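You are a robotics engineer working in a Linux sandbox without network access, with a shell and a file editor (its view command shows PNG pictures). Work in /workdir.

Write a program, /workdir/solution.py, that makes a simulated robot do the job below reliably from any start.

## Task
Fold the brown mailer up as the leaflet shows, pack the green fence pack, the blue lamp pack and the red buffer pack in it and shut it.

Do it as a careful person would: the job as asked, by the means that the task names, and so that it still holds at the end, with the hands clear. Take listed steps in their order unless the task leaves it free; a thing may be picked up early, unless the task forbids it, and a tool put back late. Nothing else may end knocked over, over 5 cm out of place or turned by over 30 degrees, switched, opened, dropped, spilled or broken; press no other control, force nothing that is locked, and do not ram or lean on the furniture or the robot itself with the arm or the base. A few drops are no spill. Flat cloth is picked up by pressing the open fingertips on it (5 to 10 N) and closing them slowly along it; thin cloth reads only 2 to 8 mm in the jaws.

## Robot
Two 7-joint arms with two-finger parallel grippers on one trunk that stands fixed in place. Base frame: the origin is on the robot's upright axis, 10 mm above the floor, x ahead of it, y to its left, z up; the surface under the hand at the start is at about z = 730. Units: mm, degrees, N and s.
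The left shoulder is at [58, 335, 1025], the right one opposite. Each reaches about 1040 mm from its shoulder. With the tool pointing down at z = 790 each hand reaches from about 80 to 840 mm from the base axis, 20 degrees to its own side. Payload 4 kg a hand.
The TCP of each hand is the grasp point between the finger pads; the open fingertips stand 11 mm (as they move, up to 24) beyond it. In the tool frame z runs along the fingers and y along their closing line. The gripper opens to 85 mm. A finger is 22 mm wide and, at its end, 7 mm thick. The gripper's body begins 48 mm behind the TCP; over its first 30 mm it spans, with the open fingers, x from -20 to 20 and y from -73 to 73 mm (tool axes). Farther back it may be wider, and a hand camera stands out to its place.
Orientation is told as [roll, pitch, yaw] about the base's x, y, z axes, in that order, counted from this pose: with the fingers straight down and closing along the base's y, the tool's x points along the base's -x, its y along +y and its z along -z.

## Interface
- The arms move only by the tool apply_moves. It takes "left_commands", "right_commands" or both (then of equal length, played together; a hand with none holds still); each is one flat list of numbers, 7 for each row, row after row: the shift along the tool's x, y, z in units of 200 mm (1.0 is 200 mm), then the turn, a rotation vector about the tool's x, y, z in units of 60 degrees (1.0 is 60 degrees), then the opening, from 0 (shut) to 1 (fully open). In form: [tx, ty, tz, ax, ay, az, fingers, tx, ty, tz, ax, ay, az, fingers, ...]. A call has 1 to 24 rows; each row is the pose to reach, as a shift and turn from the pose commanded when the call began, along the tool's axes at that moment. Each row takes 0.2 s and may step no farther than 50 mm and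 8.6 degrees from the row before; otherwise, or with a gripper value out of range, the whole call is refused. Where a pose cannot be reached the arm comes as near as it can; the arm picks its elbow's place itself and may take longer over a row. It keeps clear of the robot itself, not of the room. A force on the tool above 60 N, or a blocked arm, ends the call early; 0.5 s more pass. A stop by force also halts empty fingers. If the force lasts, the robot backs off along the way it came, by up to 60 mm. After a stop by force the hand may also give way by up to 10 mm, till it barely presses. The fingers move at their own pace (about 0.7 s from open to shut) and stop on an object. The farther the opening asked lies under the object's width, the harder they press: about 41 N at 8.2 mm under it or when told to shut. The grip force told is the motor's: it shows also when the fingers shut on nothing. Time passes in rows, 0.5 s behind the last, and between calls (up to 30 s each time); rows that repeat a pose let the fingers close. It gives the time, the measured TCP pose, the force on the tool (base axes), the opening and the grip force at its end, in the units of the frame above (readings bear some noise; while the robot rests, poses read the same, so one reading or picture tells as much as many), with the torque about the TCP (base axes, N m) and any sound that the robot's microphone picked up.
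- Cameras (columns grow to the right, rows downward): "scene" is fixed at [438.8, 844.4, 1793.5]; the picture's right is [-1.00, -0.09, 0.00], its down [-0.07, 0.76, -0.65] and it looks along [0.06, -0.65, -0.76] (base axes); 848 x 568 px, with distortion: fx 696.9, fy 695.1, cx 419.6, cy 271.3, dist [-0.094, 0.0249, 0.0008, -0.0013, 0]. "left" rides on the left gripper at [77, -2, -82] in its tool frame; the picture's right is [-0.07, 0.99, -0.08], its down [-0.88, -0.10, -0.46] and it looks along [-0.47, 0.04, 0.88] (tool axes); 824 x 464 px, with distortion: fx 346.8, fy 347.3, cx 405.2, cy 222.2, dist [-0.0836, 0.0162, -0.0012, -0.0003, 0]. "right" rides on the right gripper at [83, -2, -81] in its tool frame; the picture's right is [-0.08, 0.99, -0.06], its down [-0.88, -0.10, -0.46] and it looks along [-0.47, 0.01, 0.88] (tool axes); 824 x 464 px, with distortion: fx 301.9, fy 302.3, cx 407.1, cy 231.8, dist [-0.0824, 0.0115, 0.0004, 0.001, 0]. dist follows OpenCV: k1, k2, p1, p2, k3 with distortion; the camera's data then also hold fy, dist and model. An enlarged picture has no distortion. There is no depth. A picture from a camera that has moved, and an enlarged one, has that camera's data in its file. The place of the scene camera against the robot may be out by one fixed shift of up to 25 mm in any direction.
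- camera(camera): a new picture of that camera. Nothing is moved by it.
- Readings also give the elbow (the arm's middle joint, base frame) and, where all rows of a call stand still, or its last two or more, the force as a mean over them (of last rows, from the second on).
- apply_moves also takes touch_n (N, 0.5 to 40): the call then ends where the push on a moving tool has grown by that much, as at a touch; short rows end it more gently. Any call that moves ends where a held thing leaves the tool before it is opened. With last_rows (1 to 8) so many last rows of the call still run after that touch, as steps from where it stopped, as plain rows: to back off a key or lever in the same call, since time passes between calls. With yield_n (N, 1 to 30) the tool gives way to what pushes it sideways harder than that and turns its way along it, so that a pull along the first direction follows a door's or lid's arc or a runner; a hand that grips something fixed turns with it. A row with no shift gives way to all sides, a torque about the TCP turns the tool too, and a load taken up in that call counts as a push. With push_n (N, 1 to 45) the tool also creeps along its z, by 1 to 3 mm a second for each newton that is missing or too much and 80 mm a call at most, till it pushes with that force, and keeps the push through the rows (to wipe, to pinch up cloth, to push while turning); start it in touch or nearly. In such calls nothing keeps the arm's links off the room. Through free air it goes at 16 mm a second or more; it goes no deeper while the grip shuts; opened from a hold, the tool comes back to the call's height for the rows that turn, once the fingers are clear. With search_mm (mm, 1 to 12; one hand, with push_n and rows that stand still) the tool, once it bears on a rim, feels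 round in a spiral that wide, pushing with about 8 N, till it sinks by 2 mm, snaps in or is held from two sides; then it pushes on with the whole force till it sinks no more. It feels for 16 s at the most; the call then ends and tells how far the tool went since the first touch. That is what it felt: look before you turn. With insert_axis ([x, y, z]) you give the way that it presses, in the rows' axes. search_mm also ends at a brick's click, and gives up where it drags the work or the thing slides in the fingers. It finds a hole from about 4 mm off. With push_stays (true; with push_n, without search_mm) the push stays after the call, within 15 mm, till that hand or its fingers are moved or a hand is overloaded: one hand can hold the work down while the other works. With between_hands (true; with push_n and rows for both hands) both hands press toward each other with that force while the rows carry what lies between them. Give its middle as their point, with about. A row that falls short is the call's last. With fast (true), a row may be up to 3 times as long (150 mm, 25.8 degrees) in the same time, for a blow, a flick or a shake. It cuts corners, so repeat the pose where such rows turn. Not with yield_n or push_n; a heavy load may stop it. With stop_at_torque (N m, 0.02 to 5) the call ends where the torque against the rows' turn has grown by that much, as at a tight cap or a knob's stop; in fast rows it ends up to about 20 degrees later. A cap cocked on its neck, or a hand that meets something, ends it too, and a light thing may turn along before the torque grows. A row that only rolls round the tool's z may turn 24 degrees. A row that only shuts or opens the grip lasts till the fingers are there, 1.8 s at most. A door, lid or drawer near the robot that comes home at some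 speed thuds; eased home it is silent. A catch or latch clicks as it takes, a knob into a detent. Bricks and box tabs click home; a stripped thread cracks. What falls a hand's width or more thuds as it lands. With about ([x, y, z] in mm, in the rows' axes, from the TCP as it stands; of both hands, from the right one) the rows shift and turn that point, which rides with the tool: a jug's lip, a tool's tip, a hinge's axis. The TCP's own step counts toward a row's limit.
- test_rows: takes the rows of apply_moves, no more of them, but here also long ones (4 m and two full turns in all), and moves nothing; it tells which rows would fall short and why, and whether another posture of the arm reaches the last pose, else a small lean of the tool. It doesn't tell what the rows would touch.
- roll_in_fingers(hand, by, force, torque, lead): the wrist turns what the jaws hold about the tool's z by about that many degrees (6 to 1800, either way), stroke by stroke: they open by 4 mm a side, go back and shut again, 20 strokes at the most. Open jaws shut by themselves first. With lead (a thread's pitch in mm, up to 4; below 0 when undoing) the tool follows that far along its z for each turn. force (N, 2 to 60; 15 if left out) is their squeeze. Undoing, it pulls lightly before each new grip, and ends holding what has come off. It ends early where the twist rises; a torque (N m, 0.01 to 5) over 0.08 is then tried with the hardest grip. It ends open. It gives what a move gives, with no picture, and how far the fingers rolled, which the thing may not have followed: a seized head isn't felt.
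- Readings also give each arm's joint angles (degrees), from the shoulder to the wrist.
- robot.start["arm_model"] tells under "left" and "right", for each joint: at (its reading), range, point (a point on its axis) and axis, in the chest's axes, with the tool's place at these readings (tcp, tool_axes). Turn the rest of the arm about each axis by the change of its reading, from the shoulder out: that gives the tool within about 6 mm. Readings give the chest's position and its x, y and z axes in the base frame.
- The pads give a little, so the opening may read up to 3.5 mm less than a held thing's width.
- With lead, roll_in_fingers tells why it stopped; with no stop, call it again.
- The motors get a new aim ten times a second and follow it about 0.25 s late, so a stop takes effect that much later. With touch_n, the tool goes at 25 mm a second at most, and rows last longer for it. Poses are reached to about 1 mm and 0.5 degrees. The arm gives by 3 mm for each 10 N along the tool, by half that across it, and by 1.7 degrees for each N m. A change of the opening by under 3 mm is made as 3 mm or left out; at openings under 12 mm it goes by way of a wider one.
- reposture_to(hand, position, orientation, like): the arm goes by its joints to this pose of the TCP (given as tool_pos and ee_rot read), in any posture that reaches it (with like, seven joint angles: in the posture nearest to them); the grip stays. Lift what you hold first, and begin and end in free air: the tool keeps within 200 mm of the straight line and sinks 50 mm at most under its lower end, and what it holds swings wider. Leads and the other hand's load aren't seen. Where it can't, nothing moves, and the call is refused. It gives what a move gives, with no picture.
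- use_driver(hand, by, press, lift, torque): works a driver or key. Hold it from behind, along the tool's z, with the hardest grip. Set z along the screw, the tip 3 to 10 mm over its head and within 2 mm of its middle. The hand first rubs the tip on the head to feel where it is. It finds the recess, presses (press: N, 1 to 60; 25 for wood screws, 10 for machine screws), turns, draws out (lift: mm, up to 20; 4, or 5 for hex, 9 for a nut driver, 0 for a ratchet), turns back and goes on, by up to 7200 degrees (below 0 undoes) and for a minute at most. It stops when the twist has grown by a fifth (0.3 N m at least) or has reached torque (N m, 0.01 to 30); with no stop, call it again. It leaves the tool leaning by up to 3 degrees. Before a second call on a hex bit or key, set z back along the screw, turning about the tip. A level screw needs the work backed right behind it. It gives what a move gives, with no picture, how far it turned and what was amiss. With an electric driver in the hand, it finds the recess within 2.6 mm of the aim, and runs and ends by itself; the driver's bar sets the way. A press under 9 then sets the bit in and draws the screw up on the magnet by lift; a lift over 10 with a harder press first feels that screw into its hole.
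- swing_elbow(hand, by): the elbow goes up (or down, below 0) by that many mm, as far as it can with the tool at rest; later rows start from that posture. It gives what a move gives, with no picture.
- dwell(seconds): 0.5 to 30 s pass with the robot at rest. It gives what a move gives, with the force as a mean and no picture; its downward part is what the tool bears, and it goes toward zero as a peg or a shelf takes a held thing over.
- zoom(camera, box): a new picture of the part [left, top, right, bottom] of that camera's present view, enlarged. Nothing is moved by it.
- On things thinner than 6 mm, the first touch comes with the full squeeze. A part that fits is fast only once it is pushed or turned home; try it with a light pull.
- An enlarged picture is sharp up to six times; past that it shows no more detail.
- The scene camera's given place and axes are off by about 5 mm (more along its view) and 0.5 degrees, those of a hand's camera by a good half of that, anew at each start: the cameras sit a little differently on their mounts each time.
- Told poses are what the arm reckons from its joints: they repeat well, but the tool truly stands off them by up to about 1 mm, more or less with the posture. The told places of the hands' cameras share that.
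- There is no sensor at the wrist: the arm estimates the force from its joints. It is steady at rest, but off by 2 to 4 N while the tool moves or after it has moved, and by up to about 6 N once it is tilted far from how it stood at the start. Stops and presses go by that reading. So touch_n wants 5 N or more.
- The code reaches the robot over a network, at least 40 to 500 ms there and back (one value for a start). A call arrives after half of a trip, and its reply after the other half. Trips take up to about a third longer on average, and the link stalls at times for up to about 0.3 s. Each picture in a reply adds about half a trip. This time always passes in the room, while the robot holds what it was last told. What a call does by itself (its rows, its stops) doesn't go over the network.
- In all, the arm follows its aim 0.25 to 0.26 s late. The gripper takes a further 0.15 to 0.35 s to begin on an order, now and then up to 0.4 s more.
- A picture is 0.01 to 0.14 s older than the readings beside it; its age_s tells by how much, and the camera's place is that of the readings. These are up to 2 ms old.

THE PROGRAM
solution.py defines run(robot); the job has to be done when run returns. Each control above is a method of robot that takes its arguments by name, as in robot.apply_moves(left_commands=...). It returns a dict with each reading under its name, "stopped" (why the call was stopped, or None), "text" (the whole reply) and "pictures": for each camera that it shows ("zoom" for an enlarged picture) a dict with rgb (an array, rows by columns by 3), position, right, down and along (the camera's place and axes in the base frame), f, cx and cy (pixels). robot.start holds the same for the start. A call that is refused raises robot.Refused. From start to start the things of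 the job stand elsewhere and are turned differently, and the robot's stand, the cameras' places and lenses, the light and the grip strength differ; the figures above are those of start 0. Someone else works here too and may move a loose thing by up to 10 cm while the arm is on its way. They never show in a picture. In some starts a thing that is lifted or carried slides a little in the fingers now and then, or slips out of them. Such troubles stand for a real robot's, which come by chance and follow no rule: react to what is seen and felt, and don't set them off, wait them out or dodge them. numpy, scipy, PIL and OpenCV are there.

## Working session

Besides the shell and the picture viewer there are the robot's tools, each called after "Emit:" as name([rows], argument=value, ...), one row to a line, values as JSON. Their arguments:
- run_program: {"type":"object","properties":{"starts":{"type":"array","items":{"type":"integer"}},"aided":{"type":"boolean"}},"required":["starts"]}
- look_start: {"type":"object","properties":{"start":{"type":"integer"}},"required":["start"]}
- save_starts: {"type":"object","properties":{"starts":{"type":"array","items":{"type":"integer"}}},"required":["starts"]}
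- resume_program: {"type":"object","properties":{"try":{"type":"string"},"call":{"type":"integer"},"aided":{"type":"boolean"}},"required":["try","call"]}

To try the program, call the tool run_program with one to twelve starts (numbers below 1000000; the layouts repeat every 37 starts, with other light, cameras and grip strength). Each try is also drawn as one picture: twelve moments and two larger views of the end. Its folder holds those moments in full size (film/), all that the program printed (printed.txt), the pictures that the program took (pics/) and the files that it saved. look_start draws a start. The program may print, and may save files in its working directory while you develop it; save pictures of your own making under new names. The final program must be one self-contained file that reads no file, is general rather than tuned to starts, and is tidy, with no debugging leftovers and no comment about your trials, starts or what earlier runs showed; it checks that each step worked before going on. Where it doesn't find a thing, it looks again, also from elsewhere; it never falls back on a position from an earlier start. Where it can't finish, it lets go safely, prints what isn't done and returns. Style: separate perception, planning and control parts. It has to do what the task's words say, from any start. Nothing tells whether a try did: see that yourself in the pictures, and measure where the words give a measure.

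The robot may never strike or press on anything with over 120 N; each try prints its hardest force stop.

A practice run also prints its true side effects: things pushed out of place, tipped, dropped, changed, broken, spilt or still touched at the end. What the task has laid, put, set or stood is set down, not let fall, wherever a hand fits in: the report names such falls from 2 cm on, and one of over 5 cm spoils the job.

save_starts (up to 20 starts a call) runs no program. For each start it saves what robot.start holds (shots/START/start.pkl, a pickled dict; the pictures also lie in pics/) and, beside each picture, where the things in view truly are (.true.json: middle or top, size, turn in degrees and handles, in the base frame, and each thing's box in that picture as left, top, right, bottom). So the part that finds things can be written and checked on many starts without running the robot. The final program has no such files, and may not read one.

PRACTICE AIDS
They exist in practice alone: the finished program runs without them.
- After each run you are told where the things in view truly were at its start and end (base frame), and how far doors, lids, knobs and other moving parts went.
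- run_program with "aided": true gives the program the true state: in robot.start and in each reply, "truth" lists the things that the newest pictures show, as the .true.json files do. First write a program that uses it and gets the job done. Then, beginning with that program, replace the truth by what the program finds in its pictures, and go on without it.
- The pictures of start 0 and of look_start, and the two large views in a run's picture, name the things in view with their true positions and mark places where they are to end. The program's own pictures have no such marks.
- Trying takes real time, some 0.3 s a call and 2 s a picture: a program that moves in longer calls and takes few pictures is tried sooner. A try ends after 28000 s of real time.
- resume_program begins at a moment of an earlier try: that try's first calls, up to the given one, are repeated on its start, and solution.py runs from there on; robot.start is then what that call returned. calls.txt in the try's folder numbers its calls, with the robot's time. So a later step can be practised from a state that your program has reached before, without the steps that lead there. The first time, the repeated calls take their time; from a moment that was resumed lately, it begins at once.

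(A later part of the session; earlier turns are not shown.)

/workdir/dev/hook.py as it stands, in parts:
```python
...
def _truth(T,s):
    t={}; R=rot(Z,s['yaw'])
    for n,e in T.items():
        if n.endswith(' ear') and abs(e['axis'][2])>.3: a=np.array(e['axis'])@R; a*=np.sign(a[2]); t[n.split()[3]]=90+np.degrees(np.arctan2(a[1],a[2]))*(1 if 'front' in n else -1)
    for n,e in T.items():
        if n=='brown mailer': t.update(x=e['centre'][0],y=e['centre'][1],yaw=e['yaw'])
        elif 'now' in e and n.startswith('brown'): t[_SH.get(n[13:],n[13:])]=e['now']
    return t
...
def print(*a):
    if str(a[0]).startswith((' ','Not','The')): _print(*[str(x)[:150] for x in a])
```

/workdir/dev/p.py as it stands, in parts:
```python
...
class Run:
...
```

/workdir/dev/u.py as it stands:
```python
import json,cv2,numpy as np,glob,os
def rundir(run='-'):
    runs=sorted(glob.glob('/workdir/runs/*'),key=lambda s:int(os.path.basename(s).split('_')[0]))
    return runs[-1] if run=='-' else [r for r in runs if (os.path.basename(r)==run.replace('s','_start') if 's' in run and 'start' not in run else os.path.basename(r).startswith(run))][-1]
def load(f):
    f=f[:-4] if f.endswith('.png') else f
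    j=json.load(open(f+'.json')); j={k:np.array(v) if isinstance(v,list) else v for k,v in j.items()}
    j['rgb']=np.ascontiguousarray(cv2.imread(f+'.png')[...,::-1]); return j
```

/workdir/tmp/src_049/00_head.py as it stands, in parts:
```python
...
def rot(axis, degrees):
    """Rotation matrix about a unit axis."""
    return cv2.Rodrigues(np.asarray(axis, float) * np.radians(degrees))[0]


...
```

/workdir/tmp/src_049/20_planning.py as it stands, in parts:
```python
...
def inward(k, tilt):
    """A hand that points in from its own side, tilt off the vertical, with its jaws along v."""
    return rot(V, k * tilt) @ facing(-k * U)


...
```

```bash
cd /workdir && cat dev/mk dev/hook.py dev/t dev/p.py dev/ed.py dev/m.py; ls; ls tries 2>/dev/null | tail; ls dev
```

```text
#!/usr/bin/env python3
"""mk [final] | mk [last=N] [from=RUN:STEP[:ATTEMPT]] [scene=0]"""
import sys,glob,pickle,re
sys.path.insert(0,'/workdir/dev'); from u import rundir
o=dict(a.split('=') if '=' in a else (a,1) for a in sys.argv[1:])
s='\n\n\n'.join(open(f).read().strip('\n') for f in sorted(glob.glob('/workdir/src/*.py')))+'\n'
if 'final' not in o:
    saved=None; first=call=0
    if 'from' in o:
        r,first,*a=o['from'].split(':'); first=int(first); f=open(rundir(r)+'/steps.pkl','rb')
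        while not saved or (saved['step'],saved['attempt'])!=(first,int(a[0]) if a else 0): saved=pickle.load(f)
        call=saved['call']; print(rundir(r).split('/')[-1],'call',call)
    s+=f"import pickle\n_FIRST,_LAST,_CALL,_SCENE={first},{o.get('last',99)},{call},{o.get('scene',1)}\n_SAVED=pickle.loads({pickle.dumps(saved)!r})\n"+open('/workdir/dev/hook.py').read()
open('/workdir/solution.py','w').write(s); exec(compile(s,'solution.py','exec'),{})

# ---- dev hook
import pickle
_SH={'front wall':'front','back wall':'back','left outer wall':'left outer','right outer wall':'right outer','left wall top':'left top','right wall top':'right top','left inner wall':'left inner','right inner wall':'right inner','left lid wing':'left wing','right lid wing':'right wing','tuck flap':'tuck','lid flap':'tuck'}
def _ab(k): return {'front':'F','back':'B'}.get(k,''.join(w[0] for w in k.split()) if ' ' in k else k)
class _Spy:
    def __init__(s,r): s.r=r; s.n=_CALL; s.T={}; s.start=r.start; s.Refused=r.Refused; s.log=[]; s.pics=[]
    def __getattr__(s,name):
        def f(**kw):
            o=getattr(s.r,name)(**kw); s.n+=1
            for t in o.get('truth',[]): s.T[t['name']]=t
            if name=='apply_moves':
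                if o['stopped'] and 'held thing' not in o['stopped'] and 'as was asked' not in o['stopped']: print('   stop',s.n,o['stopped'][:90])
                for l in o['text'].split('\n'):
                    if 'out of reach' in l: print('   !',s.n,l.replace('out of reach, approached as far as the arm can','OOR')[:130])
            return o
        return f
def _truth(T,s):
    t={}; R=rot(Z,s['yaw'])
    for n,e in T.items():
        if n.endswith(' ear') and abs(e['axis'][2])>.3: a=np.array(e['axis'])@R; a*=np.sign(a[2]); t[n.split()[3]]=90+np.degrees(np.arctan2(a[1],a[2]))*(1 if 'front' in n else -1)
    for n,e in T.items():
        if n=='brown mailer': t.update(x=e['centre'][0],y=e['centre'][1],yaw=e['yaw'])
        elif 'now' in e and n.startswith('brown'): t[_SH.get(n[13:],n[13:])]=e['now']
    return t
def _trace(job,tag):
    A=job.arms; m=Site(job.state); t=_truth({e['name']:e for e in A.reply.get('truth',[])},job.state); o=f'{A.robot.n} {tag}'
    for k in SIDES:
        p=A.pose(k); tip=m.local(p.p+p.R[:,2]*tip_length(p.gap))
        if tip[2]<235 or p.gap<80: o+=f" {'LR'[k>0]}{np.round(tip).astype(int).tolist()}g{p.gap:.1f}f{np.round(A.reading(k,'ft_force')@m.axes).astype(int).tolist()}".replace(', ',',')
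    for k,v in t.items():
        if abs(v-job.tl.get(k,0))>1.4: o+=f' {_ab(k)}={v:.0f}'; job.tl[k]=v
    open('trace.txt','a').write(o+(f" [{A.reply['heard']}]" if A.reply.get('heard') else '')+'\n')
_run=run
def run(robot):
    spy=_Spy(robot); J=Job; init,steps,obs,view,follow,survey,prep=J.__init__,J.steps,J.observe,Arms.view,Arms.follow,J.survey,Arms.prepare; jobs=[]
    if _SAVED: spy.start={**robot.dwell(seconds=.5),**{k:robot.start.get(k,v) for k,v in _SAVED['start'].items()}}; spy.n+=1
    def init2(s,r):
        init(s,r); jobs.append(s); s.tl={}
        if _SAVED: s.__dict__.update(_SAVED['job']); s.arms.casts=_SAVED['casts']
    def steps2(s):
        for i,(name,act,done) in enumerate(steps(s)):
            def act2(a,i=i,act=act,name=name):
                open('trace.txt','a').write(f'== {i} {name} {a}\n')
                pickle.dump(dict(step=i,attempt=a,call=spy.n,job={k:v for k,v in s.__dict__.items() if k!='arms'},casts=s.arms.casts,start={k:spy.start[k] for k in ('arm_model','chest axes','chest position')}),open('steps.pkl','ab'))
                s.tag=f'{i}{"abcdefgh"[a]}'; act(a)
            if _FIRST<=i<=_LAST: yield name,act2,done
    def view2(s,k):
        v=view(s,k); v.rec=(spy.n,HAND[k],s.casts[k],tuple(s.pose(k))); pickle.dump((v.rec,jobs[0].tag,dict(spy.T)),open('views.pkl','ab')); return v
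    def report(s,expected):
        t=_truth(spy.T,s.state); o=f' {s.tag}@{spy.n}'
        for k,v in s.state.items():
            if k in t and (abs(t[k]-v)>(2.2 if k in PLACE else 3.5)): o+=f' {_ab(k)}={t[k]:.0f}({v-t[k]:+.0f})'
            elif k in expected or (k in ('front','back') and abs(v-s.before[k])>2): o+=f' {_ab(k)}{"=" if k in t else "~"}{t.get(k,v):.0f}'
        _print(o,s.arms.heard)
    def obs2(s,expected,*a,**kw):
        s.before=dict(s.state); spy.T={}; views=obs(s,expected,*a,**kw)
        if spy.T and _SCENE: spy.camera(camera='scene')
        pickle.dump((s.tag,s.before,expected,[v.rec for v in views],dict(spy.T),s.state),open('obs.pkl','ab')); report(s,expected); return views
    def survey2(s,a):
        survey(s,a); m=spy.T.get('brown mailer'); _print(' '.join(f'{k}={s.state[k]:.0f}' for k in ('x','y','yaw','L','W','H')),m and np.round(np.array([s.state[k] for k in ('x','y','z','yaw','L','W')])-[*m['centre'],m['yaw'],*m['size'][:2]]+[0,0,1.5,0,0,0],1))
    def follow2(s,*a,**kw):
        try: return follow(s,*a,**kw)
        finally: _trace(jobs[0],'')
    J.__init__,J.steps,J.observe,Arms.view,Arms.follow,J.survey=init2,steps2,obs2,view2,follow2,survey2
    _run(spy)
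_print=print
def print(*a):
    if str(a[0]).startswith((' ','Not','The')): _print(*[str(x)[:150] for x in a])
#!/usr/bin/env python3
"""t RUN STEP [ATT] : trace of a step"""
import sys; sys.path.insert(0,'/workdir/dev'); from u import rundir
for b in open(rundir(sys.argv[1])+'/trace.txt').read().split('== ')[1:]:
    w=b.split('\n')[0].split()
    if w[0] in sys.argv[2].split(',') and w[-1]==(sys.argv[3] if len(sys.argv)>3 else '0'): print(b,end='')
"""offline access to src/ for perception work"""
import sys,glob,pickle,os,json,time
sys.path.insert(0,'/workdir/dev')
import u as _u
from u import load,rundir
exec(''.join(open(f).read() for f in sorted(glob.glob('/workdir/src/*.py'))))
np.set_printoptions(precision=1,suppress=True,linewidth=200)
if 'Pose' not in globals(): Pose=namedtuple('Pose','p R gap')
def toolof(start,h,pic,gap=85):
    s=pickle.load(open(f'/workdir/shots/{start}/start.pkl','rb')); p0=s['pictures'][h]
    R0=Rotation.from_euler('xyz',s[h+'_ee_rot'],degrees=True).as_matrix()@np.diag([-1.,1,-1]); C0=np.array([p0[k] for k in ('right','down','along')]).T; C=np.array([pic[k] for k in ('right','down','along')]).T
    Q=C@C0.T; return Pose(pic['position']+Q@(np.array(s[h+'_tool_pos'])-p0['position']),Q@R0,gap)
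def draw(view,state,scale=1,inner=False):
    I=(view.rgb*(.6+.4*view.clear[...,None])).astype(np.uint8); I=cv2.resize(I,None,fx=scale,fy=scale,interpolation=cv2.INTER_CUBIC)
    if inner:
        for p in visible_edges(view,state,True).pixel: cv2.circle(I,tuple(np.round(((p+.5)*scale-.5)*16).astype(int).tolist()),16,(0,255,255),-1,cv2.LINE_AA,4)
    e=visible_edges(view,state); o=edge_offsets(view,e,3)
    for p,d in zip(e.pixel,o): cv2.circle(I,tuple(np.round(((p+.5)*scale-.5)*16).astype(int).tolist()),18,(0,0,255) if abs(d)<2.5 else (255,0,0),-1,cv2.LINE_AA,4)
    return I
def show(ims,cols=2,f='/workdir/tmp/a.png'):
    ims=list(ims); h=max(i.shape[0] for i in ims); w=max(i.shape[1] for i in ims); ims=[np.pad(i,((0,h-i.shape[0]),(0,w-i.shape[1]),(0,0))) for i in ims]
    ims+=[0*ims[0]]*(-len(ims)%cols); cv2.imwrite(f,np.vstack([np.hstack(ims[i:i+cols]) for i in range(0,len(ims),cols)])[...,::-1])
def fmt(s,keys): return ' '.join(f'{k}={s[k]:.1f}' for k in keys)
def recs(f):
    o=[]
    if not os.path.exists(f): return o
    with open(f,'rb') as fo:
        while True:
            try: o.append(pickle.load(fo))
            except EOFError: return o
class Run:
    def __init__(s,r):
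        s.d=rundir(r); s.vr=recs(s.d+'/views.pkl'); s.obs=recs(s.d+'/obs.pkl'); s.steps=recs(s.d+'/steps.pkl')
        s.files=sorted([f for f in glob.glob(s.d+'/pics/*t.png')],key=lambda f:int(os.path.basename(f).split('_')[0]))[-len(s.vr):]
        s.idx={v[0][0]:i for i,v in enumerate(s.vr)}
    def view(s,i):
        n,h,cast,tool=s.vr[i][0]; assert h in s.files[i]; return View(h,load(s.files[i]),cast,Pose(*tool))
    def views(s,recs): return [s.view(s.idx[r[0]]) for r in recs]
    def tagged(s,tag): return [i for i,v in enumerate(s.vr) if v[1]==tag]
class F:
    def __init__(s,f): s.f=f if '/' in f else __import__('glob').glob(f'/workdir/src/{f}*')[0]; s.s=open(s.f).read()
    def __enter__(s): return s
    def __exit__(s,t,*a):
        if t is None: open(s.f,'w').write(s.s)
    def sub(s,a,b,n=1):
        assert s.s.count(a)==n or (n==0 and a in s.s),(s.s.count(a),a); s.s=s.s.replace(a,b)
    def between(s,a,b,new):
        i=s.s.index(a); j=s.s.index(b,i+1) if b else len(s.s); s.s=s.s[:i]+new+s.s[j:]
#!/usr/bin/env python3
"""montage: m.py [run|-] cols width pattern..."""
import sys,glob,os
from PIL import Image, ImageDraw
run=sys.argv[1]; runs=sorted(glob.glob('/workdir/runs/*'),key=lambda s:int(os.path.basename(s).split('_')[0]))
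from u import rundir; d=rundir(run)
cols=int(sys.argv[2]); w=int(sys.argv[3]); fs=[]
for p in sys.argv[4:]:
    if p.startswith('film'): fs+=sorted(glob.glob(f'{d}/film/*.png'))
    elif p[0]=='-': fs+=[f for f in sorted(glob.glob(f'{d}/pics/*.png'))][int(p):]
    elif p[0]=='/': fs+=sorted(glob.glob(f'{d}{p}*.png'))
    else: fs+=sorted(glob.glob(f'{d}/pics/*{p}*.png'))
ims=[Image.open(f).convert('RGB') for f in fs]; ims=[i.resize((w,i.height*w//i.width),Image.LANCZOS) for i in ims]; h=max(i.height for i in ims)
W=Image.new('RGB',(w*min(cols,len(ims)),h*((len(ims)+cols-1)//cols)))
for k,(i,f) in enumerate(zip(ims,fs)):
    ImageDraw.Draw(i).text((3,3),os.path.basename(f)[:-4],fill=(255,255,0)); W.paste(i,(k%cols*w,k//cols*h))
W.save('/workdir/tmp/a.png'); print(d,len(fs))
dev
pics
runs
shots
solution.py
src
start0
tmp
chk.py
e.py
ed.py
hook.py
kin.py
lib0.py
m.py
mk
p.py
t
u.py
```

```bash
cd /workdir; for s in 1 2 10 17; do echo "### $s"; cat runs/050*start$s/printed.txt | head -40; done
```

```text
### 1
x=547 y=126 yaw=-149 L=201 W=132 H=71 [ 0.2  0.  -0.2  0.4  0.6  0.7]
 1a@44 F=84 lfe=-5(+5) 
   ! 51 right hand OOR: row 22 (row 22: joint 4 at its end (1 is at the shoulder); short by 9.0 mm and 1.0 degrees)
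  interrupted: the right hand fell short
   ! 52 right hand OOR: row 5 (row 5: joint 4 at its end (1 is at the shoulder); short by 12.0 mm and 0.0 degrees)
  interrupted: the right hand fell short
 2b@77 B=-0 lid=0 lfe=-5(+5) x=537 
 2c@102 B=32 lid=0 lfe=-5(+5) x=540 
 3a@116 F=81 B=80 lid=1 lfe=-5(+5) 
 4a@123 lfe=-5(+5) 
 4a@136 rfe=-5(+5) x=499 y=57 yaw=-90 
 5a@153 B=72 lfe=90 lbe=90 rfe=-5(+5) 
 6a@169 rfe=91 rbe=91 
 7a@188 F=85 lo=41 
 8a@207 ro=41 
 10a@237 F~90 B=88 lo=90 lt=91 li=88 click, click
 11a@269 F~89 B=89 ro=90 rt=95 ri=85(+5) click, click
 12a@288 ri=85(+4) 
 13a@307 ri=85(+4) 
  interrupted: the left hand does not hold what it should
 14a@325 
 14b@343 
 15a@367 tuck=61 rt=94(+4) 
 16a@384 lt=91(+4) lw=92 rt=94(+5) 
 17a@402 lt=91(+5) rt=94(+5) rw=93(+8) 
 18a@427 B=91 lid=55 tuck=53 lt=91(+5) rt=94(+5) rw=93(+8) 
 18b@449 lid=55 tuck=54 lt=91(+5) rt=94(+5) rw=93(+8) 
 18c@470 lid=55 tuck=54 lt=90(+5) rt=94(+5) rw=93(+9) 
 18d@491 lid=55 tuck=53 lt=90(+6) rt=94(+5) rw=93(+9) 
Not done: shut the lid
### 2
x=588 y=-9 yaw=-61 L=225 W=134 H=79 [-2.5 -0.2 -2.1  0.6  0.   1.1]
 1a@43 F=84 
 2a@68 B~1 lid~-2 x=544(-2) 
 2b@93 B~1 lid~-2 x=542(-2) 
 2c@117 B~1 lid~-2 x=540(-3) 
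 2d@141 B~1 lid~-2 x=537(-2) 
Not done: lift the back wall, fold the back wall up, square the mailer up, fold the left ears in, fold the right ears in, lift the left wall, lift the
### 10
x=470 y=-114 yaw=-95 L=216 W=124 H=75 [ 0.7  0.1  0.6 -0.4  0.5 -0. ]
 1a@42 F=84 
 2a@67 F=76(+22) B~1 lid~-2 x=455(-3) 
  interrupted: the left hand does not hold what it should
 2b@76 F=82(+20) B~-0 lid~-2 x=507 
  interrupted: the left hand does not hold what it should
 2c@84 F=78(+25) B~-1 lid~-0 x=564(-3) 
  interrupted: the left hand does not hold what it should
 2d@93 F=85(+7) B~1 lid~-3 x=578 
Not done: lift the back wall, fold the back wall up, square the mailer up, fold the left ears in, fold the right ears in, lift the left wall, lift the
### 17
x=381 y=-164 yaw=-80 L=206 W=123 H=66 [-0.6  0.6  0.3  0.2  0.8  0.6]
 1a@44 F=82 
 2a@68 B~1 lid~-1 x=378 
 2b@92 B=33 lid~1 x=374 
 3a@105 B=81 lid=1 
 4a@112 
 4a@126 B=77 x=492 y=-155 yaw=-90 
 5a@144 F=76 B=72 lfe=89 lbe=88 
 6a@161 rfe=90 rbe=90 
 7a@180 F=83 lo=41 
 8a@200 ro=41 
 9a@207 
 9a@220 x=472 y=-56 yaw=-90 
 10a@250 F~82 B=81 lo=49(+7) lt=42(+62) li=64(+41) 
 10b@280 F~82 B=79 lo=49 lt=30(+75) li=69(+35) lw=6(-6) 
 10c@311 F=83 B=79 lo=50 lt=26(+19) li=71(+4) lw=6(-6) 
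 10d@342 F~82 B=79 lo=49 lt=26(+20) li=71 lw=6(-6) 
Not done: lock the left wall, lock the right wall, put the green pack in, put the blue pack in, put the red pack in, fold the tuck flap, fold the left
```

```bash
cd /workdir && for s in 2 10 17; do echo "### $s"; dev/t 050s$s 2; done; ls runs | tail -12
```

```text
### 2
2 lift the back wall 0
44  R[2,-80,113]g39.6f[0,-2,-1]
45  R[1,-72,44]g39.6f[-1,-1,-2]
46  R[1,-71,42]g2.8f[0,0,-1]
47  R[-7,-111,97]g2.8f[0,0,-1] F=79 x=547 y=-15 ro=2 rt=2
48  L[-144,251,10]g0.0f[-1,0,1] R[-7,-111,97]g2.8f[0,-2,-1]
49  L[-103,255,11]g0.0f[-6,5,1] R[-4,-114,96]g4.0f[2,-6,-1] F=81 y=-23 yaw=-65
50  L[-102,254,10]g0.0f[-4,4,0] R[-19,-112,43]g3.6f[3,-3,0] F=90 y=-15 lw=3 lid=2 B=3
51  L[-102,253,10]g0.0f[-4,4,0] R[-19,-112,43]g3.6f[4,-4,2] x=545
52  L[-100,250,10]g0.0f[-1,0,1] R[-21,-111,43]g40.0f[1,0,-1] F=84 y=-17 lw=1 lid=0 ro=0 B=-0
53  L[-100,251,10]g0.0f[-1,0,1] R[-21,-117,104]g40.0f[0,0,-3]
54  L[-100,251,11]g0.0f[-1,0,1] R[-21,-40,101]g40.0f[0,0,-1]
55  L[-100,251,10]g0.0f[-1,1,2] R[-20,-39,14]g40.0f[1,-1,-2]
56  L[-100,250,11]g0.0f[0,1,2] R[-21,-40,4]g43.2f[1,-2,28]
57  L[-93,82,201]g0.0f[0,0,0] R[-21,-40,4]g43.2f[1,-2,29]
59  L[-173,181,212]g0.0f[-1,0,0] R[-21,-40,4]g43.2f[1,-2,28]
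61  L[-172,180,215]g0.0f[1,0,2] R[-21,-39,7]g40.0f[0,0,-1]
62  L[-172,180,215]g0.0f[1,0,2] R[-22,-39,7]g40.0f[0,-1,0]
63  L[-172,180,215]g0.0f[1,1,2] R[-22,-40,28]g40.0f[0,-1,-1]
64  L[-172,180,215]g0.0f[0,1,0] R[165,-190,215]g40.0f[-1,0,-2]
65 
### 10
2 lift the back wall 0
43  L[-1,-74,110]g39.6f[-4,-2,-1]
44  L[0,-66,40]g39.6f[0,0,1]
45  L[0,-66,38]g2.8f[0,0,0] yaw=-97
46  L[-15,-66,91]g2.8f[-1,1,-3] F=78 y=-108 lo=2 lt=2
47  L[-14,-66,91]g2.8f[-2,-1,-2] R[119,271,10]g0.0f[-1,0,-3]
48  L[-17,-69,89]g3.6f[-4,-7,-1] R[78,276,12]g0.0f[3,7,0] F=80 x=470 y=-101 yaw=-93
49  L[-1,-66,38]g3.2f[-3,-2,1] R[73,272,11]g0.0f[2,1,-1] F=87 x=473 y=-110 yaw=-95 lid=2 B=2
50  L[-1,-66,38]g3.2f[-2,-1,1] R[74,271,11]g0.0f[2,1,0]
51  L[-1,-66,40]g40.0f[-2,-1,0] R[73,271,11]g0.0f[-1,-1,-1] F=84
52  L[0,-73,100]g40.0f[-1,-1,-2] R[73,271,11]g0.0f[-1,-1,-1]
53  L[-1,0,98]g40.0f[-2,-1,0] R[73,271,11]g0.0f[-1,0,-2] x=471
54  L[0,1,15]g40.0f[-2,-1,1] R[73,271,11]g0.0f[0,1,-2] y=-108
55  L[-1,0,2]g42.4f[-3,-1,27] R[73,271,11]g0.0f[0,1,-3] B=7 lid=4
56  L[-1,0,2]g42.4f[-3,-2,30] R[66,113,188]g0.0f[3,2,-2] B=74 lid=9
58  L[-1,0,2]g42.4f[-3,-2,29] R[218,146,213]g0.0f[0,0,0] B=32 lid=0
60  L[0,1,7]g40.0f[-1,-3,-2] R[218,145,215]g0.0f[-2,0,0] lo=0
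61  L[0,1,7]g40.0f[-1,-3,-2] R[218,145,215]g0.0f[-2,0,0]
62  L[0,0,28]g40.0f[-2,1,0] R[218,145,215]g0.0f[-2,0,0]
63  L[-227,-66,216]g40.0f[0,-1,-1] R[218,145,216]g0.0f[0,0,0] F=76 x=455 y=-88 yaw=-98
64 
### 17
2 lift the back wall 0
45  L[-1,-76,101]g39.6f[0,-2,1]
46  L[0,-67,32]g39.6f[1,0,1]
47  L[0,-66,30]g2.8f[1,0,1]
48  L[-12,-66,78]g2.8f[1,-1,0] F=77 y=-159 lo=2 lt=2
49  L[-12,-66,78]g2.8f[1,0,-1] R[114,260,13]g0.0f[3,0,-1] x=383
50  L[-13,-68,77]g3.2f[-3,-2,0] R[70,261,14]g0.0f[5,3,-1] x=381 y=-157
51  L[-1,-66,31]g3.2f[-1,-1,2] R[68,260,13]g0.0f[5,2,-2] F=88 x=383 y=-162
52  L[-1,-66,30]g3.2f[-1,0,2] R[68,260,14]g0.0f[5,2,-2]
53  L[-1,-66,31]g40.0f[-1,1,3] R[68,260,14]g0.0f[3,1,0] F=82 x=378 y=-158 yaw=-76 lo=0
54  L[0,-75,91]g40.0f[0,0,-1] R[68,260,14]g0.0f[3,1,0]
55  L[0,-1,90]g40.0f[0,-1,2] R[68,260,14]g0.0f[2,1,0]
56  L[0,-1,15]g40.0f[0,0,1] R[68,260,14]g0.0f[1,1,0]
57  L[0,-1,2]g41.2f[3,-2,26] R[68,259,14]g0.0f[1,1,0]
58  L[0,-1,2]g41.2f[3,-2,26] R[60,110,179]g0.0f[0,1,2]
60  L[0,-1,2]g41.2f[2,-1,26] R[245,81,215]g0.0f[1,-1,0]
62  L[0,0,7]g40.0f[0,-1,-1] R[244,81,215]g0.0f[1,0,0]
63  L[0,0,28]g40.0f[1,2,-1] R[244,81,215]g0.0f[1,0,0]
64  L[-232,-3,215]g40.0f[1,0,1] R[244,81,215]g0.0f[0,1,0]
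65 
045_start10
045_start13
045_start2
045_start4
046_start19
047_start19
048_start19
049_start19
050_start1
050_start10
050_start17
050_start2
```

```bash
cd /workdir && dev/t 050s17 10; dev/t 050s1 10;  dev/t 050s1 11; cat dev/chk.py
```

```text
10 lock the left wall 0
222  R[100,-5,92]g24.4f[1,2,0]
223  R[100,2,26]g24.4f[2,3,0]
224  R[100,2,26]g2.8f[0,2,1]
225  R[100,1,7]g3.2f[1,0,31] F=92 B=90 ro=37
226  R[101,1,12]g2.8f[2,3,-1] ro=34
228  L[-113,-9,120]g0.0f[-1,-2,-1] R[100,1,11]g2.8f[1,2,1] li=4 lt=4 lo=86
230  L[-91,-10,38]g58.0f[2,0,3] R[100,1,10]g3.2f[0,1,-2] lt=72 li=69
232  L[-99,-10,11]g10.8f[1,0,4] R[100,1,10]g2.8f[1,2,-1] li=110 lo=90 lt=69
234  L[-99,-10,11]g10.8f[1,0,4] R[101,1,10]g3.2f[1,2,-1]
235  L[-99,-10,9]g21.6f[0,0,2] R[100,1,11]g3.2f[1,1,0] li=105
236  L[-100,-16,82]g21.6f[-1,-1,1] R[101,1,11]g2.8f[3,3,1] li=66 lt=43 lo=59
237  L[-99,0,81]g0.0f[1,0,1] R[100,1,11]g2.8f[3,3,1] lo=52
238  L[-99,0,82]g0.0f[1,0,1] R[100,1,11]g2.8f[3,3,1]
239  L[-99,0,69]g0.0f[2,1,32] R[101,1,11]g2.8f[3,3,2] F=91 li=73 lt=47 lo=49
240  L[-99,0,73]g0.0f[0,0,-1] R[100,1,11]g2.8f[1,1,0]
241  L[-100,0,94]g0.0f[0,0,-1] R[100,1,11]g2.8f[1,1,0] li=64 lt=42
242  L[-229,-40,215]g0.0f[1,1,0] R[100,1,11]g2.8f[0,2,3]
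243  L[-228,-40,215]g0.0f[1,1,-1] R[100,1,11]g2.8f[0,2,3]
244  L[-228,-40,215]g0.0f[1,0,-1] R[100,1,11]g23.9f[0,2,3] F=83 B=81 y=-58 ro=32
245  L[-228,-40,215]g0.0f[1,1,-1] R[100,-6,78]g23.9f[1,2,0]
246  L[-228,-40,215]g0.0f[2,0,-1] R[228,-42,237]g23.9f[1,1,-1]
247 
10 lock the left wall 0
209  R[97,-4,97]g24.0f[0,0,-2]
210  R[97,2,26]g24.0f[1,-1,-1]
211  R[97,2,26]g2.8f[1,0,-1]
212  R[97,1,12]g2.8f[3,-6,41] F=92 B=86
213  R[97,1,16]g2.8f[1,0,-2] B=89
215  L[-110,-9,130]g0.0f[-1,-1,0] R[97,1,16]g2.8f[1,-2,-1] li=4 lt=4 lo=87
217  L[-87,-10,44]g59.2f[1,2,5] R[97,1,15]g3.2f[-1,-1,-1] lt=71 li=64 lo=90 rfe=89 rbe=89
219  L[-97,-10,15]g10.4f[-1,0,2] R[97,1,16]g2.8f[3,-1,-2] li=105 rfe=90 lt=75 rbe=90
221  L[-97,-10,15]g10.4f[0,0,2] R[97,1,16]g2.8f[3,-1,-2]
222  L[-97,-10,15]g22.4f[0,1,1] R[97,1,16]g2.8f[3,-2,-1]
223  L[-97,-16,87]g22.4f[0,1,1] R[97,1,16]g2.8f[2,-2,-2] F=91
224  L[-97,0,87]g0.0f[0,1,0] R[97,1,16]g2.8f[2,-2,-2]
225  L[-97,0,87]g0.0f[0,1,0] R[97,1,16]g2.8f[2,-2,-1]
226  L[-96,0,74]g0.0f[1,3,31] R[98,1,15]g3.2f[2,0,-2] lt=91 li=89 [click, click]
227  L[-96,0,79]g0.0f[1,0,2] R[97,1,16]g3.2f[1,-2,-4]
228  L[-96,0,100]g0.0f[0,0,1] R[97,1,16]g2.8f[1,-2,-3] B=87
229  L[-226,-40,216]g0.0f[0,0,1] R[97,1,16]g2.8f[1,-2,-3]
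230  L[-225,-40,216]g0.0f[0,0,0] R[97,1,16]g2.8f[2,-2,-4]
231  L[-225,-40,216]g0.0f[0,0,0] R[97,1,16]g24.0f[1,-2,-4]
232  L[-225,-40,216]g0.0f[0,0,0] R[97,-7,88]g24.0f[2,-1,-3]
233  L[-225,-40,216]g0.0f[0,-1,1] R[225,-43,242]g24.0f[2,1,-1]
234 
11 lock the right wall 0
240  L[-97,-52,105]g30.0f[-1,1,2]
241  L[-97,-25,40]g30.0f[-1,1,0]
242  L[-97,-25,39]g9.6f[-1,1,0]
243  L[-97,-25,39]g9.6f[0,3,13] x=501
245  L[-97,-25,39]g9.6f[0,3,15] R[110,-10,130]g0.0f[1,-1,-2] ri=4 rt=4 ro=86
247  L[-97,-25,39]g9.6f[-1,2,17] R[88,-11,43]g57.6f[0,-1,3] rt=99 ri=35 ro=90
250  L[-97,-25,38]g9.6f[0,3,16] R[97,-10,26]g10.4f[0,-2,-4] B=89 ri=99 rt=81
251  L[-97,-25,38]g9.6f[1,4,14] R[97,-10,15]g10.4f[3,-2,2]
253  L[-97,-25,38]g9.6f[1,2,14] R[97,-10,15]g10.4f[2,-2,-1] lt=92
254  L[-97,-25,38]g9.6f[1,3,14] R[97,-10,15]g22.4f[2,-2,-1]
255  L[-97,-26,38]g9.6f[0,2,16] R[96,-16,87]g22.4f[0,-1,-3]
256  L[-97,-26,38]g9.6f[1,4,13] R[96,0,86]g0.0f[2,-2,-2]
257  L[-97,-26,38]g9.6f[1,3,14] R[96,0,86]g0.0f[2,-2,-3]
258  L[-97,-26,37]g9.6f[0,3,14] R[96,1,74]g0.0f[0,0,28] rt=95 ri=85
259  L[-97,-26,37]g9.6f[0,2,12] R[97,0,79]g0.0f[2,-2,-2]
260  L[-97,-26,37]g9.6f[1,1,17] R[96,-1,100]g0.0f[0,1,-2]
261  L[-97,-26,37]g9.6f[-1,3,15] R[224,-42,216]g0.0f[2,-1,-2]
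262  L[-97,-25,39]g9.6f[0,2,1] R[225,-41,215]g0.0f[2,-1,-2]
263  L[-97,-25,40]g30.4f[0,1,1] R[225,-41,215]g0.0f[2,-1,-2]
264  L[-97,-52,105]g30.4f[0,3,0] R[224,-41,215]g0.0f[1,-1,-3]
265  L[-226,-39,215]g30.4f[0,1,2] R[225,-41,215]g0.0f[1,-1,-3]
266 
"""offline reach and clearance check of all plans"""
import sys; sys.path.insert(0,'/workdir/dev')
from p import *
from lib0 import START
ARM={k:ArmModel(START,k) for k in SIDES}
def boxes(g):
    t=tip_length(g); w=61+g*13/85; B=[]
    for s in SIDES:
        for x,y0,y1,z0,z1 in ((11,g/2,g/2+7,0,6.5),(11,g/2,g/2+12.5,6.5,40),(14,g/2+4,g/2+31.5,46,60),(17,g/2+4,(g/2+31.5+w)/2,60,76)):
            B.append((-x,x,min(s*y0,s*y1),max(s*y0,s*y1),t-z1,t-z0))
    B+=[(-19.5,19.5,-w,w,-85,-58),(-19.5,19.5,-40,40,-100,-48),(-34,34,-34,34,-150,-90),(-42,42,-42,42,-320,-150),(-52,-29,-20,20,-119,-83),(65,97,-22,22,-114,-82),(30,70,-15,15,-150,-105)]
    return np.array(B)
def cloud(g):
    P=[]
    for b in boxes(g):
        a=[np.linspace(b[i],b[i+1],max(2,int((b[i+1]-b[i])/9)+2)) for i in (0,2,4)]; G=np.stack(np.meshgrid(*a,indexing='ij'),-1); m=np.ones(G.shape[:3],bool); m[1:-1,1:-1,1:-1]=False; P.append(G[m])
    return np.concatenate(P)
cloud=lru_cache(None)(cloud)
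def dist(pose,P,skip=0):
    q=(P-pose.p)@pose.R; B=boxes(pose.gap); B=B[B[:,5]<tip_length(pose.gap)-skip+.1]; d=np.maximum(B[:,0::2,None]-q.T,q.T-B[:,1::2,None]); return (np.linalg.norm(np.maximum(d,0),axis=1)+np.minimum(d.max(1),0)).min()
def pts(pose): return cloud(round(pose.gap))@pose.R.T+pose.p
def card(state):
    P=[]
    for o,n in posed_panels(state).values():
        c=o.mean(0)
        for f in (1,.8,.6,.3):
            for a,b in zip(o,np.roll(o,1,0)): P.append(c+f*(np.linspace(a,b,int(np.linalg.norm(a-b)*f/7)+2)-c))
    return np.concatenate(P)
def steps(s,norm):
    k=lid_side(s)*(1 if norm>0 else -1); m=Site(s)
    yield 'front',s,plan_front(m,-k,0),(s:={**s,'front':83})
    g={**s,'x':min(s['x'],max(540,s['x']-55))}
    yield 'braise',s,plan_raise_back(Site(s),k,Site(g)),(s:={**g,'back':38})
    yield 'bover',s,plan_overfold_back(Site(s),k),(s:={**s,'back':82})
    g={**s,'yaw':-90,'x':np.clip(s['x'],470,520)}
    yield 'slide',s,plan_slide(Site(s),-k,Site(g)),(s:=g)
    for k in SIDES: yield 'ears',s,plan_ears(Site(s),k),(s:={**s,HAND[k]+' front ear':88,HAND[k]+' back ear':88})
    for k in SIDES: yield 'sraise',s,plan_raise_side(Site(s),k),(s:={**s,HAND[k]+' outer':44})
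    if norm<0: return
    for k in SIDES: yield 'lock',s,plan_lock_side(Site(s),k),(s:={**s,HAND[k]+' outer':90,HAND[k]+' top':90,HAND[k]+' inner':90,'front':90,'back':88})
    yield 'tuck',s,plan_tuck(Site(s),-1),(s:={**s,'tuck':62})
    for k in SIDES: yield 'wing',s,plan_wing(Site(s),k),(s:={**s,HAND[k]+' wing':92})
    yield 'shut',s,plan_shut(Site(s),1),(s:={**s,'lid':90})
def why(arm,q,plan,k,first,last):
    cur=first; worst=(99,)
    for i,mv in enumerate(plan+[Move({k:[last]})]):
        if k not in mv.paths: continue
        rows=fill_rows({k:cur},{k:mv.paths[k]},60,15)[k]; cur=rows[-1]
        for j,p in enumerate(rows):
            q,miss,el=arm.solve(q,p,3); m=[*np.minimum(q-arm.limits[:,0],arm.limits[:,1]-q),26-10*miss,(-k*el[1]-80)/5,(el[2]-950)/8]
            worst=min(worst,(min(m),'1234567mez'[int(np.argmin(m))],i,j,len(rows)))
    return '%.0f q%s m%d:%d/%d'%worst
def reach(x,y,yaw,D=(212,130,74),norm=15):
    o=f'{x} {y} {yaw}:'
    for n,s,plan,e in steps(flat_mailer(x=x,y=y,z=740,yaw=yaw,L=D[0],W=D[1],H=D[2]),norm):
        for k in SIDES:
            q,mg=ARM[k].best_posture([lookout(s,k)]+poses_of(plan,k)+[lookout(e,k)])
            if mg<12: o+=f' {n}{"LR"[k>0]}({why(ARM[k],q,plan,k,lookout(s,k),lookout(e,k))}@{q[2]:.0f})'
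    print(o)
def clear(x,y,yaw,D,norm=15):
    print(x,y,yaw,D)
    for n,s,plan,e in steps(flat_mailer(x=x,y=y,z=740,yaw=yaw,L=D[0],W=D[1],H=D[2]),norm):
        cur={k:lookout(s,k) for k in SIDES}; plan=plan+[Move({k:[lookout(e,k)] for k in SIDES})]; C0,C1=card(s),card(e); o=''; hh=(99,0); low=99
        idx={k:[i for i,mv in enumerate(plan) if k in mv.paths] for k in SIDES}
        for i,mv in enumerate(plan):
            rows=fill_rows(cur,mv.paths,15,8); worst={}
            for j in range(len(next(iter(rows.values())))):
                cur={**cur,**{k:rows[k][j] for k in rows}}; hh=min(hh,(dist(cur[1],pts(cur[-1])),i))
                for k in rows:
                    c=cloud(round(cur[k].gap)); low=min(low,pts(cur[k])[c[:,2]<-25,2].min()-740)
                    for C,on in ((C0,i in idx[k][:1]),(C1,i in idx[k][-2:])):
                        if on: worst[k]=min(worst.get(k,(99,0)),(dist(cur[k],C,0 if i==idx[k][-1] else 40),j))
            o+=''.join(f' m{i}{"LR"[k>0]}:{d:.0f}@{j}/{len(rows[k])}' for k,(d,j) in worst.items() if d<12)
        if o or hh[0]<20 or low<22: print('  ',n,f'hands {hh[0]:.0f}@m{hh[1]} low {low:.0f}',o)
if __name__=='__main__':
    if 'r' in sys.argv[1]:
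        for c in ((480,0,-90),(547,126,-149),(591,-9,-62),(382,-165,-80),(568,118,-67),(518,-63,-53),(590,0,-90),(380,150,-120),(380,-100,-130),(400,100,-55),(580,-150,-125)): reach(*c); reach(*c,norm=-1)
    if 'c' in sys.argv[1]:
        for c in ((480,0,-90,(196,121,81)),(480,0,-149,(228,136,81)),(480,0,-60,(196,136,66))): clear(*c)
```

```bash
cd /workdir
cat > tmp/fb.py <<'E'
import sys; sys.path.insert(0,'/workdir/dev')
from p import *
src=open('/workdir/dev/hook.py').read(); exec(src[src.index('_SH='):src.index('def _ab')]); exec(src[src.index('def _truth'):src.index('def _trace')])
for r in ('050s1','050s17','047s19','049s19'):
    R=Run(r); o=r
    for tag,b,e,v,T,s in R.obs:
        t=_truth(T,s)
        if 'front' in t and 'back' in t and 3<=int(tag[:-1])<=10 and 'x' in t:
            d=(np.array([s['x']-t['x'],s['y']-t['y'],0])@rot(Z,s['yaw']))
            o+=f"\n {tag} F{t['front']:.1f}({s['front']-t['front']:+.1f}) B{t['back']:.1f}({s['back']-t['back']:+.1f}) lid{t.get('lid',99):.1f}({s['lid']-t.get('lid',0):+.1f}) du{d[0]:.1f} dv{d[1]:.1f} dyaw{s['yaw']-t['yaw']:.1f}"
    print(o)
E
python3 tmp/fb.py; dev/t 050s1 18; dev/t 049s19 18
```

```text
050s1
 3a F81.2(-1.5) B80.2(-1.7) lid1.2(+2.6) du-0.1 dv-0.1 dyaw0.2
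 4a F81.2(-1.6) B80.2(-1.7) lid1.2(+2.6) du-0.3 dv-0.1 dyaw0.2
 4a F79.6(-1.7) B77.3(-0.5) lid1.0(+0.3) du-0.5 dv1.0 dyaw0.1
 5a F77.3(-1.2) B72.5(-0.5) lid99.0(+1.0) du-0.5 dv0.7 dyaw0.1
 6a F78.5(-1.1) B73.2(-0.4) lid99.0(+0.6) du0.4 dv0.8 dyaw-0.0
 7a F84.9(-1.0) B73.2(-0.6) lid99.0(+0.6) du0.2 dv0.9 dyaw-0.1
050s17
 3a F82.2(-1.1) B80.5(-0.8) lid0.9(+0.4) du-0.6 dv-0.5 dyaw0.2
 4a F82.2(-1.1) B80.5(-0.8) lid0.9(+0.3) du-0.6 dv-0.3 dyaw0.2
 4a F80.8(-1.3) B77.3(-0.5) lid99.0(+1.1) du0.4 dv-0.3 dyaw-0.3
 5a F75.5(-0.9) B72.5(+0.3) lid99.0(+0.5) du0.4 dv-0.2 dyaw-0.2
 6a F76.7(-1.1) B73.7(+0.0) lid99.0(+0.5) du0.0 dv-0.2 dyaw-0.3
 7a F83.1(-1.2) B73.2(+0.4) lid99.0(+0.1) du-0.3 dv-0.3 dyaw-0.5
 9a F82.0(-1.3) B71.4(+0.2) lid0.0(-0.4) du-0.4 dv-0.3 dyaw0.1
 10c F83.1(-1.0) B79.0(-0.0) lid99.0(-10.3) du-0.4 dv-1.2 dyaw0.2
047s19
 10a F82.3(-1.5) B76.9(+1.1) lid0.3(-1.9) du0.4 dv-0.6 dyaw0.2
 10b F84.1(-2.0) B80.0(+0.4) lid-0.4(-1.0) du-0.7 dv-0.2 dyaw0.4
 10c F84.1(-1.6) B77.6(+0.8) lid-10.7(-1.4) du-0.8 dv-0.6 dyaw-0.4
 10d F84.1(-1.5) B77.7(+1.0) lid-10.8(-1.8) du-0.2 dv-0.3 dyaw-0.2
049s19
18 shut the lid 0
405  R[139,10,101]g30.0f[2,-2,-1]
406  R[109,10,75]g30.0f[3,-2,-1]
407  R[108,10,60]g32.0f[0,0,20]
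408  L[0,58,236]g49.2f[-1,0,1] R[108,10,60]g32.0f[1,-1,20]
409  L[0,48,205]g49.6f[0,0,3] R[108,10,60]g32.0f[0,0,20] tuck=85 lid=2
410  L[0,22,185]g49.2f[-1,0,3] R[108,10,60]g32.0f[1,0,20] tuck=95 lid=12
411  L[0,-5,162]g46.4f[0,0,4] R[108,10,60]g32.0f[1,0,20] tuck=102 lid=26
413  L[0,-19,135]g46.4f[0,-1,3] R[108,10,60]g32.4f[1,-2,21] tuck=110 lid=42
414  L[0,-18,132]g46.4f[0,-1,3] R[108,10,60]g32.4f[1,-1,21] tuck=113
415  L[0,-23,111]g52.4f[-1,-2,7] R[108,10,60]g32.4f[2,-1,21] tuck=115 lid=54
416  L[0,-23,96]g62.4f[-1,-3,7] R[108,10,60]g32.4f[1,-2,21] tuck=112 lid=62
417  L[0,-33,98]g80.8f[0,1,4] R[108,10,60]g32.4f[2,-2,21] tuck=77 lid=65
418  L[0,-37,74]g82.0f[0,4,14] R[108,10,60]g32.4f[1,-1,21] lid=86 tuck=54
420  L[-227,-32,214]g80.0f[-1,-1,0] R[108,10,60]g32.4f[1,-1,22] lid=55
421  L[-227,-32,214]g80.0f[-1,-1,0] R[108,10,65]g30.0f[1,-1,-3]
422  L[-227,-32,214]g80.0f[-1,-1,0] R[108,10,87]g30.0f[1,-1,-2]
423  L[-227,-32,214]g80.0f[-1,-1,0] R[223,-48,215]g30.0f[0,-3,1]
424 
18 shut the lid 0
388  R[145,10,97]g30.1f[0,2,2]
389  R[114,10,71]g30.1f[1,3,3]
390  R[114,10,57]g31.8f[2,4,22]
391  L[0,58,234]g45.1f[-1,0,1] R[114,10,57]g31.8f[1,3,20]
392  L[0,50,204]g48.3f[0,0,0] R[114,10,57]g31.8f[1,4,20] tuck=84 lid=2
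393  L[0,23,185]g45.5f[-1,0,1] R[114,10,57]g31.8f[1,4,20] tuck=95 lid=13
394  L[0,-4,163]g43.0f[0,-2,3] R[114,10,57]g31.8f[1,3,20] tuck=101 lid=26
396  L[0,-18,142]g42.3f[0,1,1] R[114,10,57]g32.5f[2,3,26] tuck=107 lid=39
397  L[1,-20,135]g42.3f[-2,-1,5] R[114,10,57]g32.5f[2,3,25] tuck=110 lid=43
398  L[1,-28,107]g50.4f[0,-1,4] R[114,10,57]g32.5f[2,3,25] lid=57
399  L[1,-27,92]g59.1f[-2,-4,4] R[114,10,57]g32.5f[2,3,25] lid=65
400  L[0,-38,94]g81.2f[-1,-1,2] R[114,10,57]g32.5f[2,2,25] tuck=103 lid=68
401  L[0,-44,67]g81.5f[1,1,9] R[114,10,57]g32.5f[2,2,25] lid=91 tuck=89
403  L[-231,-32,214]g80.8f[-1,0,0] R[114,10,57]g32.5f[1,3,25]
404  L[-231,-32,214]g80.8f[-1,0,0] R[112,11,61]g30.1f[0,2,3]
405  L[-231,-32,214]g80.8f[-1,0,0] R[112,10,83]g30.1f[1,4,1]
406  L[-231,-32,214]g80.8f[0,0,1] R[227,-47,214]g30.1f[1,3,2]
407 
```

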